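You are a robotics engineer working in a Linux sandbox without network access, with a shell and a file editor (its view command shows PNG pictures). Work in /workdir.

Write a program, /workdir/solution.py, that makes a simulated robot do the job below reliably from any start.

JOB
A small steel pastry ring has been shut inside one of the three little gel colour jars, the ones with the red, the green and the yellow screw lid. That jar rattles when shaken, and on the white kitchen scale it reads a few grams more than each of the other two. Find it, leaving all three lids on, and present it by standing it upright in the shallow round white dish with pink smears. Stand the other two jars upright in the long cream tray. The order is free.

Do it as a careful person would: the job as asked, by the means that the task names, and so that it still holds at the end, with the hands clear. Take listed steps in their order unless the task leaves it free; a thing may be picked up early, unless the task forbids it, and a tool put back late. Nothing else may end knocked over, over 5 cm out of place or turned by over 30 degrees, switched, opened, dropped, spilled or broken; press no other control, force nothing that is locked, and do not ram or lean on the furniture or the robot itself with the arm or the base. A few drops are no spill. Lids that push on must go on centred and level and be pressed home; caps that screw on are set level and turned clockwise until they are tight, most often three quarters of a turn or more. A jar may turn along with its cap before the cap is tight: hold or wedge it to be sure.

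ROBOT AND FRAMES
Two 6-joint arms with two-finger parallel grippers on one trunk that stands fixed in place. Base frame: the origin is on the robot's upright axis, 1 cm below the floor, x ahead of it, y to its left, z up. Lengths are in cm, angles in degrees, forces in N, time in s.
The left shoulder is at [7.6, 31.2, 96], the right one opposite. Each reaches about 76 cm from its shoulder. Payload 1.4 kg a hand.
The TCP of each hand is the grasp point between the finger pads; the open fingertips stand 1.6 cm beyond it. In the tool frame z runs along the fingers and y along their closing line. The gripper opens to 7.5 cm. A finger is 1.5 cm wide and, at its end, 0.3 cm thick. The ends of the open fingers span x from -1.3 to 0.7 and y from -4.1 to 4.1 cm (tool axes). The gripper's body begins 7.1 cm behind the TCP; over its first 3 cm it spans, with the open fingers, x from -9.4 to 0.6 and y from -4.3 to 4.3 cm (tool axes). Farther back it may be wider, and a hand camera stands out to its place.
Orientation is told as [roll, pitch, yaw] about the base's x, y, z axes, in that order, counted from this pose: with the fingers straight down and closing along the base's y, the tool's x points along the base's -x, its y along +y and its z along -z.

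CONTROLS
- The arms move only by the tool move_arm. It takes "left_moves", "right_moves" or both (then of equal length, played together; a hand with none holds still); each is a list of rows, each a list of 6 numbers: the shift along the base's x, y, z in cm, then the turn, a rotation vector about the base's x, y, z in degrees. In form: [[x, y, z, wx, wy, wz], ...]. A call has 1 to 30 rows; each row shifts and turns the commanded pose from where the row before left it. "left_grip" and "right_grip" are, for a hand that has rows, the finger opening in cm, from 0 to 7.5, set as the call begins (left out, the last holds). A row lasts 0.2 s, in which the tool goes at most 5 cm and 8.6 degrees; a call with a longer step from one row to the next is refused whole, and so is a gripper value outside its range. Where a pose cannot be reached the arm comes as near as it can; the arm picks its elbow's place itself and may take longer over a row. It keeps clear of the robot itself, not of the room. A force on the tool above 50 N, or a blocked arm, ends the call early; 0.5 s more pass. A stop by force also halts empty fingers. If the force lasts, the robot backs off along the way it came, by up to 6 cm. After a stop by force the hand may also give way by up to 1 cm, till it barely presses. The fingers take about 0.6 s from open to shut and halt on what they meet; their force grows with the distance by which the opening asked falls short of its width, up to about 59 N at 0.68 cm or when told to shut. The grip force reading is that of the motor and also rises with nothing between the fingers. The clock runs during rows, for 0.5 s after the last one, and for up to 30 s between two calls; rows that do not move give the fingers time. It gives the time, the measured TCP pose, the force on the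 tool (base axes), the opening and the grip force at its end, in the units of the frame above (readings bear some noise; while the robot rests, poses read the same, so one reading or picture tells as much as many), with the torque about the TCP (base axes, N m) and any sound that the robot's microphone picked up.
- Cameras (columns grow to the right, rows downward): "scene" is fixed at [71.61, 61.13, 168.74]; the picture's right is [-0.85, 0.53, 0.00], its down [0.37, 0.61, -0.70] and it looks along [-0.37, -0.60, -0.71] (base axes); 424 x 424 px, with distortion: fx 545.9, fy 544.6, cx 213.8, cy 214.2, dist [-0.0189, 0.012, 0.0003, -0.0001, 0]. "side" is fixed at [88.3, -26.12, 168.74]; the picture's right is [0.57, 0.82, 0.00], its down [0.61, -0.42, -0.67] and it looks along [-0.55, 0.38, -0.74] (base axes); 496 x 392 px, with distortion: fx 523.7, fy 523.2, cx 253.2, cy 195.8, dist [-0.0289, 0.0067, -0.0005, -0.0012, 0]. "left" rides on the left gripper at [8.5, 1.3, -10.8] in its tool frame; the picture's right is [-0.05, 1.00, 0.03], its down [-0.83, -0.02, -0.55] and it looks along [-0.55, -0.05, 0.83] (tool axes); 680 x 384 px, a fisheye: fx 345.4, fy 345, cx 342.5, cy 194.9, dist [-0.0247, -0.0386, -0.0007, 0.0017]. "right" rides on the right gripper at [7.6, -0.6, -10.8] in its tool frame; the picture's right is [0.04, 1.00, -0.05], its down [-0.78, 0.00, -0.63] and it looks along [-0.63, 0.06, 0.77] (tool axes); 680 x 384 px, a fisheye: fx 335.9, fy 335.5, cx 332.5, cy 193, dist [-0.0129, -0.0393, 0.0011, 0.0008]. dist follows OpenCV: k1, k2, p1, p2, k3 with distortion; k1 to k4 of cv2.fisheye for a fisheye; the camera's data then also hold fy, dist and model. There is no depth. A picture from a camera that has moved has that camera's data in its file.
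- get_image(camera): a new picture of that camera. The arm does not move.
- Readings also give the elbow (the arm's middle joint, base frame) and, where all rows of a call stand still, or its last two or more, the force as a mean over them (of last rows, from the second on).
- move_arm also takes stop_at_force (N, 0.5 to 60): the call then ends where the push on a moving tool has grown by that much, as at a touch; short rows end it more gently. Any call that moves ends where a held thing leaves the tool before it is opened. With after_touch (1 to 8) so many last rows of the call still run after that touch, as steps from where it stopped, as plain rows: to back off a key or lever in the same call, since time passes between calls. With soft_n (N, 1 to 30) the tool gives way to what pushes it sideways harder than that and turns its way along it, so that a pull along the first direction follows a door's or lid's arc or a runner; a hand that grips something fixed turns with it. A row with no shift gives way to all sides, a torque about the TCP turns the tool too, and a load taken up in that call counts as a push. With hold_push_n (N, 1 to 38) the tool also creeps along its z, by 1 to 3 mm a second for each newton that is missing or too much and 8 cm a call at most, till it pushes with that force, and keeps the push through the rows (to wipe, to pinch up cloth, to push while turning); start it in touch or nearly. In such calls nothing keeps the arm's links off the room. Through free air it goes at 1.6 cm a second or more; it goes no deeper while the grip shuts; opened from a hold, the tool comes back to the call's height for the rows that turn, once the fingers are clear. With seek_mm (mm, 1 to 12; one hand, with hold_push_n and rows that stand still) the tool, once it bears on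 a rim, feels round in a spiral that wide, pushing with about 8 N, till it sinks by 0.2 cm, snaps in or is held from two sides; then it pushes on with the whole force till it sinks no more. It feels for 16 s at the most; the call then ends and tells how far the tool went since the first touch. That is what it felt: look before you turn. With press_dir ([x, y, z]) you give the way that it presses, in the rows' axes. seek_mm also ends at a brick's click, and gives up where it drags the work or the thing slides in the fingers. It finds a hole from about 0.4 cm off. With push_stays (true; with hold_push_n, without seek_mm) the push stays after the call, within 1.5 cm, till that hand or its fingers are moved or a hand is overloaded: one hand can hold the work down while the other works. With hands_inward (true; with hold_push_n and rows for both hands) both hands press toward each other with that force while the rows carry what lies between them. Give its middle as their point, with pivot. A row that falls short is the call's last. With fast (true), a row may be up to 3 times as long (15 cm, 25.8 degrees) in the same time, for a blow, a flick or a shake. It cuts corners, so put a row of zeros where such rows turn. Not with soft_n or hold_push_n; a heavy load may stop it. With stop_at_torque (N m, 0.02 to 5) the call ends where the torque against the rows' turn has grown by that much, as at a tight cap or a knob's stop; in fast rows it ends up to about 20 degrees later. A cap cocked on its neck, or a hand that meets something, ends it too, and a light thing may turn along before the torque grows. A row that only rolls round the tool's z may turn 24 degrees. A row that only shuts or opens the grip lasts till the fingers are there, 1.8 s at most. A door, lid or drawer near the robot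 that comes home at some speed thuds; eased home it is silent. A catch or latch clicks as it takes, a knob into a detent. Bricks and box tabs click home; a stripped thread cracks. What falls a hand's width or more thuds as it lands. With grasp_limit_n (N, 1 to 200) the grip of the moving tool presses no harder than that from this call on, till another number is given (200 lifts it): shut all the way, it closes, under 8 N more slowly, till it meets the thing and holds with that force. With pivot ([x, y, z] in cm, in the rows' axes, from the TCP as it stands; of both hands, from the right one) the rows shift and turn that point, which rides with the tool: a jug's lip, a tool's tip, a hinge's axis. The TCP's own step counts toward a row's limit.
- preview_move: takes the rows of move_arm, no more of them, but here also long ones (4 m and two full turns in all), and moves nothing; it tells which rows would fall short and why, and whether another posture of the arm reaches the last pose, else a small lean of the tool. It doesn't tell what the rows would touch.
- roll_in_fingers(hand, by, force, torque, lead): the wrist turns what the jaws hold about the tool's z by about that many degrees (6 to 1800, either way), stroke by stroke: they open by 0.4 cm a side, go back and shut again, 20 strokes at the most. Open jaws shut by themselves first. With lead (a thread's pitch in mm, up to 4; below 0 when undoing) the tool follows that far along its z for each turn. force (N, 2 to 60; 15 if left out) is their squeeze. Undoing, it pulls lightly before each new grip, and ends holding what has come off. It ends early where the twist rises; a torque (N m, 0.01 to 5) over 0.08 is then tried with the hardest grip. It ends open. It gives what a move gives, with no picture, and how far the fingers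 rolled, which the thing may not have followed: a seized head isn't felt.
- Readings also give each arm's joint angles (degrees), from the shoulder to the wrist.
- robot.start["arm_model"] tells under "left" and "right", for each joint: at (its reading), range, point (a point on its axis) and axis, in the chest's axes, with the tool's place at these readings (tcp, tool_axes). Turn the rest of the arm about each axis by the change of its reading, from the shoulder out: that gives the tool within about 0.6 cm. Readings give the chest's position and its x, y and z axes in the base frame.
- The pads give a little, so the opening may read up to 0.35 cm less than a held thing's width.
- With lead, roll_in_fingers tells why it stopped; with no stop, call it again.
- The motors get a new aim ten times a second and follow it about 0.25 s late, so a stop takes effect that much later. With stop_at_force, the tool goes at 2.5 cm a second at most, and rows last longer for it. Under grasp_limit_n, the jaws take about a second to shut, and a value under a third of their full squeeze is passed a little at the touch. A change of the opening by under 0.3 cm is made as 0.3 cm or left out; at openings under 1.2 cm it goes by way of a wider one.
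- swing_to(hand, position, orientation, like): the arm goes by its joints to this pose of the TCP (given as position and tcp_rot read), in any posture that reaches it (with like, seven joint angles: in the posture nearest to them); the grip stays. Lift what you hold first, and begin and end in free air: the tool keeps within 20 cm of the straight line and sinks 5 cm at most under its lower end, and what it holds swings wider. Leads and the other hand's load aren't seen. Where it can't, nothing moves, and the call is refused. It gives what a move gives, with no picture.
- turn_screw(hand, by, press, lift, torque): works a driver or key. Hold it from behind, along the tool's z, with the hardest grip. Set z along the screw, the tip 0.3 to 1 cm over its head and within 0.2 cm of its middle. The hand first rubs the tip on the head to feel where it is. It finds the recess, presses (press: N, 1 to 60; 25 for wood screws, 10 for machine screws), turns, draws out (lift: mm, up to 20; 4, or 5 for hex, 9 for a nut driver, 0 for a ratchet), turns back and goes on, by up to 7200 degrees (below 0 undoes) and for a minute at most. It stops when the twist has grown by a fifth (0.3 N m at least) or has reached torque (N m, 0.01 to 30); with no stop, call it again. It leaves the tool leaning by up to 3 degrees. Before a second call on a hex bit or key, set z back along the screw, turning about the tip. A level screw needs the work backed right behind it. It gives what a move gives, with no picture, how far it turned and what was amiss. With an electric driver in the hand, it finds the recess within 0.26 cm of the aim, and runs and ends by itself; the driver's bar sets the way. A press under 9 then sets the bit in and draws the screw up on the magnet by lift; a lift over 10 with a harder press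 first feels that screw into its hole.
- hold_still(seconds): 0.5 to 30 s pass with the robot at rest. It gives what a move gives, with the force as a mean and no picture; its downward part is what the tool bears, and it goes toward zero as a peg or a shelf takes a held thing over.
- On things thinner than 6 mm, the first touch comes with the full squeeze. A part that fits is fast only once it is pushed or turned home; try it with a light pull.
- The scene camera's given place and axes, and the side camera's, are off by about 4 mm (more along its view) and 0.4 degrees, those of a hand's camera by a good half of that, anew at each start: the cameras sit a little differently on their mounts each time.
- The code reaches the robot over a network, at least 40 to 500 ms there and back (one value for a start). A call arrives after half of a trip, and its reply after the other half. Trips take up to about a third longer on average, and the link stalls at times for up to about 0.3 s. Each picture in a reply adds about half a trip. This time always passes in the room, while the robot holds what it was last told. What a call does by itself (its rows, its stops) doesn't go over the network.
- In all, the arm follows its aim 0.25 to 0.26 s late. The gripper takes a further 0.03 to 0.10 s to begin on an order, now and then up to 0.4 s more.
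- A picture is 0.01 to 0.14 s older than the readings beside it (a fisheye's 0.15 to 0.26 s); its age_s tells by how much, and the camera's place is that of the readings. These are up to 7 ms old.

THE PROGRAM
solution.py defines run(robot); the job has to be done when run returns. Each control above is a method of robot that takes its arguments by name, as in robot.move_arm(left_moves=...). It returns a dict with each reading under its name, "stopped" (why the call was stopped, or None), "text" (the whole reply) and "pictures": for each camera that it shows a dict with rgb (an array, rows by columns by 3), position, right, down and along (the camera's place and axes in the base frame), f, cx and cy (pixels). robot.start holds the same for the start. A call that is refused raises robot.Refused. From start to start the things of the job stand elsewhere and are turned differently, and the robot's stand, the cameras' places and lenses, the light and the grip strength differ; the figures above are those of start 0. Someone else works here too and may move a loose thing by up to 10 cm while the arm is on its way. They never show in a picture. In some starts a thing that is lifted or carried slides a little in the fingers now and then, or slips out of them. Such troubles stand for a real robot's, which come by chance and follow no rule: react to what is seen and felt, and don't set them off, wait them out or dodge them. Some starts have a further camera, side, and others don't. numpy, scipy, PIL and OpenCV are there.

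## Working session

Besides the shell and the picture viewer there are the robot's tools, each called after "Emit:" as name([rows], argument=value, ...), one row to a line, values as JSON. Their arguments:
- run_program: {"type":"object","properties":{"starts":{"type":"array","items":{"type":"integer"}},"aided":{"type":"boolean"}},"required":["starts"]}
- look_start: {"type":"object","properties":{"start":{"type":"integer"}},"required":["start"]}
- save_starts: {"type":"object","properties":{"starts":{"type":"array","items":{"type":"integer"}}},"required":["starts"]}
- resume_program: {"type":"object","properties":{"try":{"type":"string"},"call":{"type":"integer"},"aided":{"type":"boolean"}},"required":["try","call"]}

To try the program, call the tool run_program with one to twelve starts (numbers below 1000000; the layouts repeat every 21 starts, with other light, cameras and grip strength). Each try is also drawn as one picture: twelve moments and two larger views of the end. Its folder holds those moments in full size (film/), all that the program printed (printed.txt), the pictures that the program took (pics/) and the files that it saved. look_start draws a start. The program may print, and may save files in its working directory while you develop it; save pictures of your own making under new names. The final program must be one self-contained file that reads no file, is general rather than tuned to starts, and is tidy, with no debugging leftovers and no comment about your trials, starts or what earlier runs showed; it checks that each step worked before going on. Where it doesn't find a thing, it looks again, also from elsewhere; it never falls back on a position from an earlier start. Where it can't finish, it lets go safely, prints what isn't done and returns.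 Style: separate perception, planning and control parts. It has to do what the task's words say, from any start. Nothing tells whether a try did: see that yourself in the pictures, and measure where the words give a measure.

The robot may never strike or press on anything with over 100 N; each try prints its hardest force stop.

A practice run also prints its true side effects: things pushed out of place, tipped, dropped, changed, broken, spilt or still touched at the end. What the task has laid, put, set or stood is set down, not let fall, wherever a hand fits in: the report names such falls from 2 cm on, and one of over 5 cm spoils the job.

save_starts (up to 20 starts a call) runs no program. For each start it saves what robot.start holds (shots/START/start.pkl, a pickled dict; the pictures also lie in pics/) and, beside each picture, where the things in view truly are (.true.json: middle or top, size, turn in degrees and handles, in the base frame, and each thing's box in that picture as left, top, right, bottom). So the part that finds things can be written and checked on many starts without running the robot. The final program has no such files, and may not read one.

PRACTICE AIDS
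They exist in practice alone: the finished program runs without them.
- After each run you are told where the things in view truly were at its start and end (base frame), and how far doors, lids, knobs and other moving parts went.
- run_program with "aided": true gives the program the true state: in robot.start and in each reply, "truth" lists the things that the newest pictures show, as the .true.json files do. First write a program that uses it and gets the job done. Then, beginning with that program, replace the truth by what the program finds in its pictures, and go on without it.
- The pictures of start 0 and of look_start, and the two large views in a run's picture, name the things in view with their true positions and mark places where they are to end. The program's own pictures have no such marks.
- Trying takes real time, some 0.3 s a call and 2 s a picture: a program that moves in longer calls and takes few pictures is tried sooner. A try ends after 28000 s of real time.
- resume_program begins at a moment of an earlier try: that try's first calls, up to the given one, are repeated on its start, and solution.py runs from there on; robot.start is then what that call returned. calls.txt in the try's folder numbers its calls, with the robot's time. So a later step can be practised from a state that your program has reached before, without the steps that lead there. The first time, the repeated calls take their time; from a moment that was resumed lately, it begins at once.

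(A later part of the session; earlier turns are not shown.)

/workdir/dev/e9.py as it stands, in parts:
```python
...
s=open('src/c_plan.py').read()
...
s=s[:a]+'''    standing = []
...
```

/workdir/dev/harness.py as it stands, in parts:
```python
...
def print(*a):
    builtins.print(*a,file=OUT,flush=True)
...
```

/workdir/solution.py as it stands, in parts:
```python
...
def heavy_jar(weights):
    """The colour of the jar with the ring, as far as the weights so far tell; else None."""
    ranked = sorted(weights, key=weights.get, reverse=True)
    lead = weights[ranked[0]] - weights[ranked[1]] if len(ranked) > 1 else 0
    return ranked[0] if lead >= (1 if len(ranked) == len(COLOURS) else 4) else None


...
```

```bash
cd /workdir && sed -n 1380,1660p solution.py
```

```text
    def __init__(self, robot):
        self.robot = robot
        self.arms = {hand: Arm(robot, hand) for hand in HANDS}
        self.geometries = {hand: arm.geometry for hand, arm in self.arms.items()}
        self.world = World()
        self.weights = {}
        self.vain_plans = dict.fromkeys(COLOURS, 0)  # how often no way was found to move each jar
        self.turned_back = False  # whether the last approach ended because something had moved

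    # ---- Looking ----

    def view(self, camera):
        picture = self.robot.get_image(camera=camera)["pictures"][camera]
        return make_view(camera, picture, {hand: arm.posture for hand, arm in self.arms.items()})

    def close_view(self, arm):
        return self.view(arm.hand).corrected(turn_between(arm.reading.axes, arm.pose.axes), arm.geometry.offset)

    def look_over_counter(self, first=0):
        """Finds all things with both hands out of the way, from further lookouts if the first doesn't show them all."""
        found = set()
        for lookout in LOOKOUTS[first:] + LOOKOUTS[:first]:
            for arm in self.arms.values():
                self.withdraw(arm, lookout)
            views = {camera: self.view(camera) for camera in self.robot.start["pictures"]}
            result = survey(views, self.world, COLOURS)
            seen = result.world
            if not seen.jars:
                continue
            for hand, arm in self.arms.items():
                correction = result.views[hand].pose.axes @ views[hand].pose.axes.T
                arm.geometry.skew = turn_matrix(turn_between(np.eye(3), correction) @ arm.reading.axes)
            self.world = seen.joined(self.world, [name for name in THINGS if not seen.has(name)])
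            found.update(filter(seen.has, THINGS))
            if len(found) == len(THINGS):
                return
        raise Setback("not found: " + ", ".join(name for name in THINGS if name not in found))

    def watch(self, arm, colours):
        """Looks with all cameras but the working hand's. Returns the things they see, and those that have moved."""
        views = {camera: self.view(camera) for camera in self.robot.start["pictures"] if camera != arm.hand}
        result, known = survey(views, self.world, colours), self.world
        seen = [name for name in result.groups if np.linalg.norm(result.world.place(name) - known.place(name)) < 13.0]
        moved = [name for name in seen if result.shows_moved(name, known)]
        self.world = known.joined(result.world, moved)
        return seen, moved

    def aim_at_jar(self, arm, colour, doubt):
        """Corrects the hand's readings by where its camera sees the jar. Returns by how much, or None if it doesn't."""
        jar = self.world.jars[colour]
        seen = spot_jar(self.close_view(arm), colour, jar, doubt)
        if seen is None:
            return None
        arm.geometry.offset += jar.middle - seen.middle
        return np.linalg.norm(jar.middle - seen.middle)

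    def aim_at_flat(self, arm, view, name):
        """Corrects the hand's readings by where its view shows a flat thing. Returns the rim's pose there, or None."""
        rim = spot_flat(view, self.world.flats[name], self.world.counter)
        if rim is not None:
            arm.geometry.offset += self.world.point(name) - rim.position
        return rim

    # ---- Handling ----

    def withdraw(self, arm, lookout=LOOKOUTS[0]):
        """Takes an empty hand up from among the things, and then to a lookout."""
        pose = arm.pose
        if self.world.counter is None:
            arm.travel(pose.shifted(max(arm.geometry.shoulder[1] + 6.0 - pose.position[2], 0.0) * UP))
        else:
            rise = rise_to_clear(self.world, pose)
            if rise > 1.0:
                arm.follow([stand_off(arm.geometry, pose, rise)], CARRY_SPEED)
        goal = lookout_pose(arm.geometry, *lookout)
        distance, angle = arm.command.gap_to(goal)
        if distance > 2.0 or angle > 6.0:
            arm.travel(goal)

    def plan(self, colour, goal):
        move = plan_move(self.geometries, self.world, colour, goal)
        if move is None:
            self.vain_plans[colour] += 1
            raise Setback(f"no hand can bring the {colour} jar to the {goal or 'counter'}")
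        return move

    def approach(self, arm, colour, grasp, opening=OPENING):
        """Brings the open hand high over a grasp, and makes sure that nothing has moved meanwhile."""
        if abs(arm.opening - opening) > 0.3:
            arm.grip(opening)
        arm.travel(stand_off(arm.geometry, grasp, rise_to_clear(self.world, grasp)))
        _, moved = self.watch(arm, COLOURS)
        self.turned_back = bool(moved) and not self.turned_back
        if self.turned_back:
            raise Setback("moved meanwhile: " + ", ".join(moved))
        self.aim_at_jar(arm, colour, 1.3)

    def close_in(self, arm, colour, goal, tolerance):
        """Goes to a pose near the jar and corrects it by the hand's camera. Returns whether that shows the jar."""
        arm.follow([goal], NEAR_SPEED)
        for _ in range(3):
            correction = self.aim_at_jar(arm, colour, 0.8)
            arm.settle(goal, tolerance)
            if correction is None or correction < 0.5:
                break
        return correction is not None

    def pick(self, arm, colour, grasp, held):
        """Grasps the jar and lifts it. Takes it as it should then be in tool axes, and returns it as it is."""
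        if not self.close_in(arm, colour, stand_off(arm.geometry, grasp, NEAR_RISE), 0.5):
            seen, moved = self.watch(arm, COLOURS)
            if moved or colour not in seen:
                raise Setback(f"the {colour} jar is not where it was")
        self.close_in(arm, colour, grasp, 0.15)
        arm.grip(0.0)
        if not arm.holds_jar:
            arm.geometry.offset = np.zeros(3)
            raise Setback(f"the fingers missed the {colour} jar")
        arm.follow([lifted(self.world, Pose(arm.pose.position, grasp.axes), held.in_base(grasp))], NEAR_SPEED)
        return self.see_held(arm, self.close_view(arm), colour, held)

    def see_held(self, arm, view, colour, held):
        """The held jar in tool axes, as the hand's view shows it now; it may have slid from where it was."""
        seen = spot_jar(view, colour, held.in_base(arm.pose), 0.5)
        return held if seen is None else seen.in_tool(arm.pose)

    def carry(self, arm, colour, held, axes, spot):
        begin = lifted(self.world, arm.pose, held.in_base(arm.pose))
        end = holding_at(held, axes, spot, self.world.counter + CARRY_HEIGHT)
        arm.carry(plan_carry(arm.geometry, self.world.without(colour), begin, end)[1])

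    def set_down(self, arm, held, axes, spot, doubt):
        """Lowers the held jar onto spot, feeling for the floor from doubt above it on."""
        resting = holding_at(held, axes, spot, self.world.floor_at(spot))
        above = resting.shifted(doubt * UP)
        arm.follow([resting.shifted((arm.command.position[2] - resting.position[2] - 0.3) * UP), above], NEAR_SPEED)
        arm.settle(above, 0.3, axes=(1, 1, 0))
        if not arm.lower_to_touch(resting.position[2] - doubt - 1.4):
            raise Setback("the jar met nothing to stand on")

    def deliver(self, arm, colour, held, move):
        """Stands the held jar on the move's goal, wherever that is by now; failing that, on the counter."""
        pitch, goal = np.degrees(np.arccos(-move.axes[2, 2])), move.goal
        others = [c for c in COLOURS if c != colour]
        self.watch(arm, others)
        for _ in range(4):
            world = self.world.without(colour)
            release = plan_release(arm.geometry, world, spots_on(world, goal), pitch) if goal else None
            if release is None:
                spots = [(spot, cost + np.linalg.norm(spot - move.spot)) for spot, cost in spots_on_counter(world)]
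                goal, release = None, plan_release(arm.geometry, world, spots, pitch)
            spot, axes = release or (self.world.place(colour), move.axes)
            self.carry(arm, colour, held, axes, spot)
            seen, moved = self.watch(arm, others)
            view = self.close_view(arm)
            held = self.see_held(arm, view, colour, held)
            if not moved and (goal is None or self.aim_at_flat(arm, view, goal) or goal in seen):
                self.set_down(arm, held, axes, spot, 1.1)
                _, moved = self.watch(arm, others)
                if not moved:
                    arm.release()
                    return
            goal = goal if moved else None
        raise Setback(f"the place for the {colour} jar keeps changing")

    def shift_jar(self, colour, goal):
        """Makes one move that brings a standing jar to its goal, or nearer to it."""
        move = self.plan(colour, goal)
        arm = self.arms[move.hand]
        self.approach(arm, colour, Pose(self.world.jars[colour].lid, move.axes))
        move, jar = self.plan(colour, goal), self.world.jars[colour]
        if move.hand == arm.hand:
            grasp = Pose(jar.lid, move.axes)
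            self.deliver(arm, colour, self.pick(arm, colour, grasp, jar.in_tool(grasp)), move)

    def raise_jar(self, colour):
        """Makes one move that stands a fallen jar up, or lays it so that the next move can."""
        turnover = plan_turnover(self.geometries, self.world, colour)
        if turnover is None:
            self.vain_plans[colour] += 1
            raise Setback(f"no hand gets at the fallen {colour} jar")
        arm, axes, spot = self.arms[turnover.hand], turnover.release.axes, turnover.placed.middle[:2]
        self.approach(arm, colour, turnover.grasp, turnover.opening)
        held = self.pick(arm, colour, turnover.grasp, turnover.held)
        self.carry(arm, colour, held, axes, spot)
        view = self.close_view(arm)
        held = self.see_held(arm, view, colour, held)
        self.aim_at_flat(arm, view, min(SHAPES, key=lambda name: self.world.flats[name].outside_by(spot)))
        self.set_down(arm, held, axes, spot, 1.8)
        arm.release()

    def read_scale(self):
        """The grams on the scale's display, once two pictures from different sides agree on them."""
        scale, readings = self.world.flats["scale"], []
        for end in (1, -1):
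            display = np.append(scale.to_base([-end * DISPLAY_FROM_CENTRE, 0.0]), self.world.counter + scale.shape.rim)
            arm = min(self.arms.values(), key=lambda arm: np.linalg.norm(arm.geometry.base - display))
            for pose in reading_poses(arm.geometry, display):
                arm.travel(pose)
                view = self.close_view(arm)
                rim = self.aim_at_flat(arm, view, "scale")
                if rim is not None:
                    top = end * rim.axes[:, 0]
                    grams = read_display(view, rim.position - DISPLAY_FROM_CENTRE * top, azimuth_of(top))
                    if grams and grams in readings:
                        return grams
                    readings.append(grams)
            self.withdraw(arm)
        raise Setback("the scale's display can't be read")

    def let_go(self):
        """Stands down whatever a hand still holds, right where it is."""
        for arm in self.arms.values():
            if arm.holds_jar:
                arm.lower_to_touch(self.world.counter + LID_LEVEL - 2.5)
            arm.release()

    # ---- From start to end ----

    def run_errand(self, first_lookout):
        """Looks at the counter and does what comes next. Returns False if nothing more can be done."""
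        self.let_go()
        self.look_over_counter(first_lookout)
        possible = [(c, goal) for c, goal in errands(self.world, self.weights) if self.vain_plans[c] < MOST_VAIN_PLANS]
        if not possible:
            return False
        colour, goal = min(possible, key=lambda errand: self.vain_plans[errand[0]])
        if goal == "raise":
            self.raise_jar(colour)
        elif goal == "read":
            self.weights[colour] = self.read_scale()
            print(f"The {colour} jar weighs {self.weights[colour]} g.")
            if len(self.weights) == len(COLOURS) and heavy_jar(self.weights) is None:
                self.weights = {}
                raise Setback("no jar weighs more than both others")
        else:
            self.shift_jar(colour, goal)
        return True

    def run_errands(self):
        """Returns True once nothing more can be done, or False if too much goes wrong before.

        After several setbacks in a row, the counter is looked at from another lookout.
        """
        setbacks = in_a_row = 0
        for _ in range(MOST_ERRANDS):
            try:
                if not self.run_errand(in_a_row // 3 % len(LOOKOUTS)):
                    return True
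                in_a_row = 0
            except Setback as setback:
                print(f"Setback: {setback}.")
                setbacks, in_a_row = setbacks + 1, in_a_row + 1
                if setbacks == MOST_SETBACKS:
                    break
        return False

    def undone(self):
        """What the newest look at the counter shows as not done."""
        heavy = heavy_jar(self.weights)
        if heavy is None:
            return ["the jar with the ring isn't found, and the jars aren't sorted"]
        goals = {colour: "dish" if colour == heavy else "tray" for colour in COLOURS}
        return [f"the {c} jar isn't in the {goal}" for c, goal in goals.items() if not stands_on(self.world, c, goal)]

    def run(self):
        if self.run_errands():
            undone = self.undone()
        else:
            with suppress(Setback):
                self.let_go()
                self.look_over_counter()
            undone = self.undone() or ["the last check is missing"]
        if undone:
            print(f"Not done: {', '.join(undone)}.")
        else:
            print(f"Done: the {heavy_jar(self.weights)} jar stands in the dish, the other two in the tray.")


def run(robot):
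    Job(robot).run()
```

```bash
cd /workdir && awk '/^def heavy_jar/,/^class Job/' solution.py | head -90; awk '/^def stands_on/,/^$/' solution.py; python3 - <<'E'
import itertools, solution as s
for w in itertools.permutations((44,46,49)):
    d=dict(zip(s.COLOURS,w)); print(d, s.heavy_jar(d))
print(s.heavy_jar(dict(red=47,green=47,yellow=47)))
E
```

```text
def heavy_jar(weights):
    """The colour of the jar with the ring, as far as the weights so far tell; else None."""
    ranked = sorted(weights, key=weights.get, reverse=True)
    lead = weights[ranked[0]] - weights[ranked[1]] if len(ranked) > 1 else 0
    return ranked[0] if lead >= (1 if len(ranked) == len(COLOURS) else 4) else None


def errands(world, weights):
    """What can be done now, the most urgent first: each a jar's colour and what is next for it.

    That is "raise", "read", or where it is to go: a flat thing's name, or None for the counter.
    """
    heavy, scale = heavy_jar(weights), world.flats["scale"]
    on = {name: [c for c in COLOURS if world.flats[name].outside_by(world.point(c)) < 1.0] for name in SHAPES}
    unweighed = sorted(set(COLOURS) - set(weights), key=lambda c: scale.outside_by(world.point(c)))
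    light = sorted(set(weights) - {heavy}, key=lambda c: scale.outside_by(world.point(c)))
    yield from ((colour, "raise") for colour in COLOURS if not world.jars[colour].upright)
    if len(on["scale"]) == 1 and on["scale"][0] in unweighed:
        colour = on["scale"][0]
        off_display = abs(scale.to_local(world.point(colour))[0]) < DISPLAY_FROM_CENTRE - 3.5
        yield colour, "read" if stands_on(world, colour, "scale") and off_display else "scale"
    if heavy and not stands_on(world, heavy, "dish"):
        intruders = [colour for colour in on["dish"] if colour != heavy]
        yield (intruders[0], None) if intruders else (heavy, "dish")
    yield from ((colour, "tray") for colour in light if colour in on["scale"])
    yield from ((colour, None) for colour in unweighed if colour in on["scale"])
    yield from ((colour, "scale") for colour in unweighed if not on["scale"])
    yield from ((colour, "tray") for colour in light if not stands_on(world, colour, "tray"))


# ======================================================================================================
# Control
# ======================================================================================================

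GRIP_FORCE = 30.0
TOUCH_LAG = 1.1  # a hand that trails its command by more than its joints' friction explains rests on something
ROW_TIME = 0.2
FREE_SPEED, CARRY_SPEED, NEAR_SPEED = 18.0, 8.0, 5.0  # cm a second


def steps_between(begin, poses, speed):
    """Poses one row apart on the straight lines from begin through the poses."""
    for end in poses:
        distance, angle = begin.gap_to(end)
        count = int(np.ceil(max(distance / (speed * ROW_TIME), angle / min(0.5 * speed, 6.0), 1)))
        yield from [begin.toward(end, (k + 1) / count) for k in range(count)]
        begin = end


class Arm:
    """Moves one arm to true poses in the base frame and keeps its newest readings."""

    def __init__(self, robot, hand):
        self.robot, self.hand, self.reply = robot, hand, robot.start
        self.geometry = ArmGeometry(robot.start, hand)
        self._commanded, self._squeezing = self.reading, False

    @property
    def posture(self):
        return posture_in(self.reply, self.hand)

    @property
    def reading(self):
        return self.posture.tool

    @property
    def pose(self):
        return self.geometry.true_pose(self.reading)

    @property
    def command(self):
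        return self.geometry.true_pose(self._commanded)

    @property
    def opening(self):
        return self.reply[self.hand + "_opening"]

    @property
    def holds_jar(self):
        pressing = self._squeezing and self.reply[self.hand + "_gripper_force"] > 5.0
        return pressing and 2.0 < self.opening < JAR_HEIGHT + 0.6

    def _send(self, rows, **options):
        try:
            self.reply = self.robot.move_arm(**{self.hand + "_moves": np.asarray(rows, float).tolist()}, **options)
        except self.robot.Refused as refusal:
            raise Setback(f"the {self.hand} arm refused a move ({refusal})") from refusal

    def grip(self, opening):
        self._send(np.zeros((1, 6)), grasp_limit_n=GRIP_FORCE, **{self.hand + "_grip": float(opening)})
def stands_on(world, colour, name):
    """Whether the jar stands upright on this flat thing, well within its outline."""
    jar, flat = world.jars[colour], world.flats[name]
    return jar.upright and flat.outside_by(jar.middle) < -(JAR_RADIUS + 1.5)

{'red': 44, 'green': 46, 'yellow': 49} yellow
{'red': 44, 'green': 49, 'yellow': 46} green
{'red': 46, 'green': 44, 'yellow': 49} yellow
{'red': 46, 'green': 49, 'yellow': 44} green
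{'red': 49, 'green': 44, 'yellow': 46} red
{'red': 49, 'green': 46, 'yellow': 44} red
None
```

```bash
cd /workdir && for d in runs/*; do n=$(grep -c "Setback" $d/printed.txt 2>/dev/null); l=$(grep -E "^(Done|Not done)" $d/printed.txt 2>/dev/null| tail -1 | cut -c1-60); echo "$(basename $d) setbacks=$n $l"; done; ls runs/029_start4219
```

```text
003_start0 setbacks=0 
004_start0 setbacks=0 
004_start1 setbacks=0 
005_start0 setbacks=0 
006_start9 setbacks=0 
007_start9 setbacks=0 
008_start9 setbacks=0 
009_start9 setbacks=0 
010_start15 setbacks=0 
010_start2 setbacks=0 
011_start0 setbacks=0 
011_start1 setbacks=0 
011_start10 setbacks=0 
011_start11 setbacks=0 
011_start12 setbacks=0 
011_start3 setbacks=0 
011_start4 setbacks=0 
011_start5 setbacks=0 
011_start6 setbacks=2 
011_start7 setbacks=0 
011_start8 setbacks=0 
011_start9 setbacks=0 
012_start3 setbacks=0 
012_start6 setbacks=0 
013_start100 setbacks=0 Done: the green jar stands in the dish, the other two in the
013_start101 setbacks=0 Done: the green jar stands in the dish, the other two in the
014_start21 setbacks=0 
014_start22 setbacks=0 
014_start23 setbacks=0 
014_start25 setbacks=0 
014_start26 setbacks=0 
014_start28 setbacks=0 
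014_start29 setbacks=0 
014_start30 setbacks=0 
014_start31 setbacks=0 
014_start32 setbacks=0 
014_start33 setbacks=0 
014_start34 setbacks=0 
015_start35 setbacks=0 
015_start36 setbacks=0 
015_start37 setbacks=0 
015_start38 setbacks=0 
016_start23 setbacks=0 
016_start25 setbacks=0 
016_start28 setbacks=0 
016_start34 setbacks=0 
016_start35 setbacks=0 
016_start36 setbacks=0 
016_start37 setbacks=0 
016_start38 setbacks=0 
016_start39 setbacks=0 
016_start40 setbacks=0 
016_start41 setbacks=0 
016_start45 setbacks=0 
017_start28 setbacks=0 
017_start36 setbacks=0 
017_start40 setbacks=0 
017_start41 setbacks=0 
018_start28 setbacks=0 
018_start42 setbacks=0 
018_start43 setbacks=0 
018_start44 setbacks=0 
018_start46 setbacks=0 
018_start47 setbacks=0 
018_start48 setbacks=0 
018_start49 setbacks=0 
018_start50 setbacks=0 
018_start51 setbacks=0 
018_start52 setbacks=0 
018_start53 setbacks=0 
019_start1020 setbacks=0 Done: the green jar stands in the dish, the other two in the
019_start1021 setbacks=0 Done: the green jar stands in the dish, the other two in the
019_start1022 setbacks=0 Done: the green jar stands in the dish, the other two in the
019_start1023 setbacks=0 Done: the green jar stands in the dish, the other two in the
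019_start1024 setbacks=0 Done: the green jar stands in the dish, the other two in the
019_start1025 setbacks=0 Done: the green jar stands in the dish, the other two in the
019_start1026 setbacks=0 Done: the green jar stands in the dish, the other two in the
019_start1027 setbacks=0 Done: the green jar stands in the dish, the other two in the
019_start1028 setbacks=0 Done: the green jar stands in the dish, the other two in the
019_start1029 setbacks=0 Done: the green jar stands in the dish, the other two in the
019_start1032 setbacks=0 Done: the green jar stands in the dish, the other two in the
019_start1036 setbacks=0 Done: the green jar stands in the dish, the other two in the
020_start123467 setbacks=0 Done: the green jar stands in the dish, the other two in the
020_start20434 setbacks=0 Done: the green jar stands in the dish, the other two in the
020_start234558 setbacks=0 Done: the green jar stands in the dish, the other two in the
020_start31418 setbacks=0 Done: the green jar stands in the dish, the other two in the
020_start345670 setbacks=0 Done: the green jar stands in the dish, the other two in the
020_start456782 setbacks=0 Done: the green jar stands in the dish, the other two in the
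020_start47821 setbacks=0 Done: the green jar stands in the dish, the other two in the
020_start567897 setbacks=25 Not done: the jar with the ring isn't found, and the jars ar
020_start58301 setbacks=0 Done: the green jar stands in the dish, the other two in the
020_start678912 setbacks=0 Done: the green jar stands in the dish, the other two in the
020_start69075 setbacks=0 Done: the green jar stands in the dish, the other two in the
020_start789131 setbacks=0 Done: the green jar stands in the dish, the other two in the
021_start567897 setbacks=0 
022_start567897 setbacks=0 
023_start567897 setbacks=0 
024_start567897 setbacks=0 
025_start54 setbacks=0 
025_start55 setbacks=0 
025_start56 setbacks=0 
025_start57 setbacks=0 
025_start58 setbacks=0 
025_start59 setbacks=0 
025_start60 setbacks=0 
025_start61 setbacks=0 
026_start2100 setbacks=0 Done: the green jar stands in the dish, the other two in the
026_start2101 setbacks=0 Done: the green jar stands in the dish, the other two in the
026_start2102 setbacks=0 Done: the green jar stands in the dish, the other two in the
026_start2103 setbacks=1 Done: the green jar stands in the dish, the other two in the
026_start2104 setbacks=0 Done: the green jar stands in the dish, the other two in the
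026_start2105 setbacks=0 Done: the green jar stands in the dish, the other two in the
026_start2106 setbacks=3 Done: the green jar stands in the dish, the other two in the
026_start2107 setbacks=0 Done: the green jar stands in the dish, the other two in the
026_start2108 setbacks=0 Done: the green jar stands in the dish, the other two in the
026_start2109 setbacks=0 Done: the green jar stands in the dish, the other two in the
026_start2110 setbacks=0 Done: the green jar stands in the dish, the other two in the
027_start62 setbacks=0 
027_start63 setbacks=0 
027_start64 setbacks=0 
027_start65 setbacks=0 
027_start66 setbacks=0 
027_start67 setbacks=0 
027_start69 setbacks=0 
027_start78 setbacks=0 
028_start70 setbacks=0 
028_start71 setbacks=0 
028_start72 setbacks=0 
028_start73 setbacks=0 
028_start74 setbacks=0 
028_start99 setbacks=0 
029_start4211 setbacks=0 Done: the green jar stands in the dish, the other two in the
029_start4212 setbacks=0 Done: the green jar stands in the dish, the other two in the
029_start4213 setbacks=0 Done: the green jar stands in the dish, the other two in the
029_start4214 setbacks=0 Done: the green jar stands in the dish, the other two in the
029_start4215 setbacks=0 Done: the green jar stands in the dish, the other two in the
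029_start4216 setbacks=0 Done: the green jar stands in the dish, the other two in the
029_start4217 setbacks=0 Done: the green jar stands in the dish, the other two in the
029_start4218 setbacks=0 Done: the green jar stands in the dish, the other two in the
029_start4219 setbacks=0 Done: the green jar stands in the dish, the other two in the
029_start4220 setbacks=0 Done: the green jar stands in the dish, the other two in the
029_start4221 setbacks=0 Done: the green jar stands in the dish, the other two in the
029_start4222 setbacks=0 Done: the green jar stands in the dish, the other two in the
calls.txt
film
film.png
pics
printed.txt
solution.py
```

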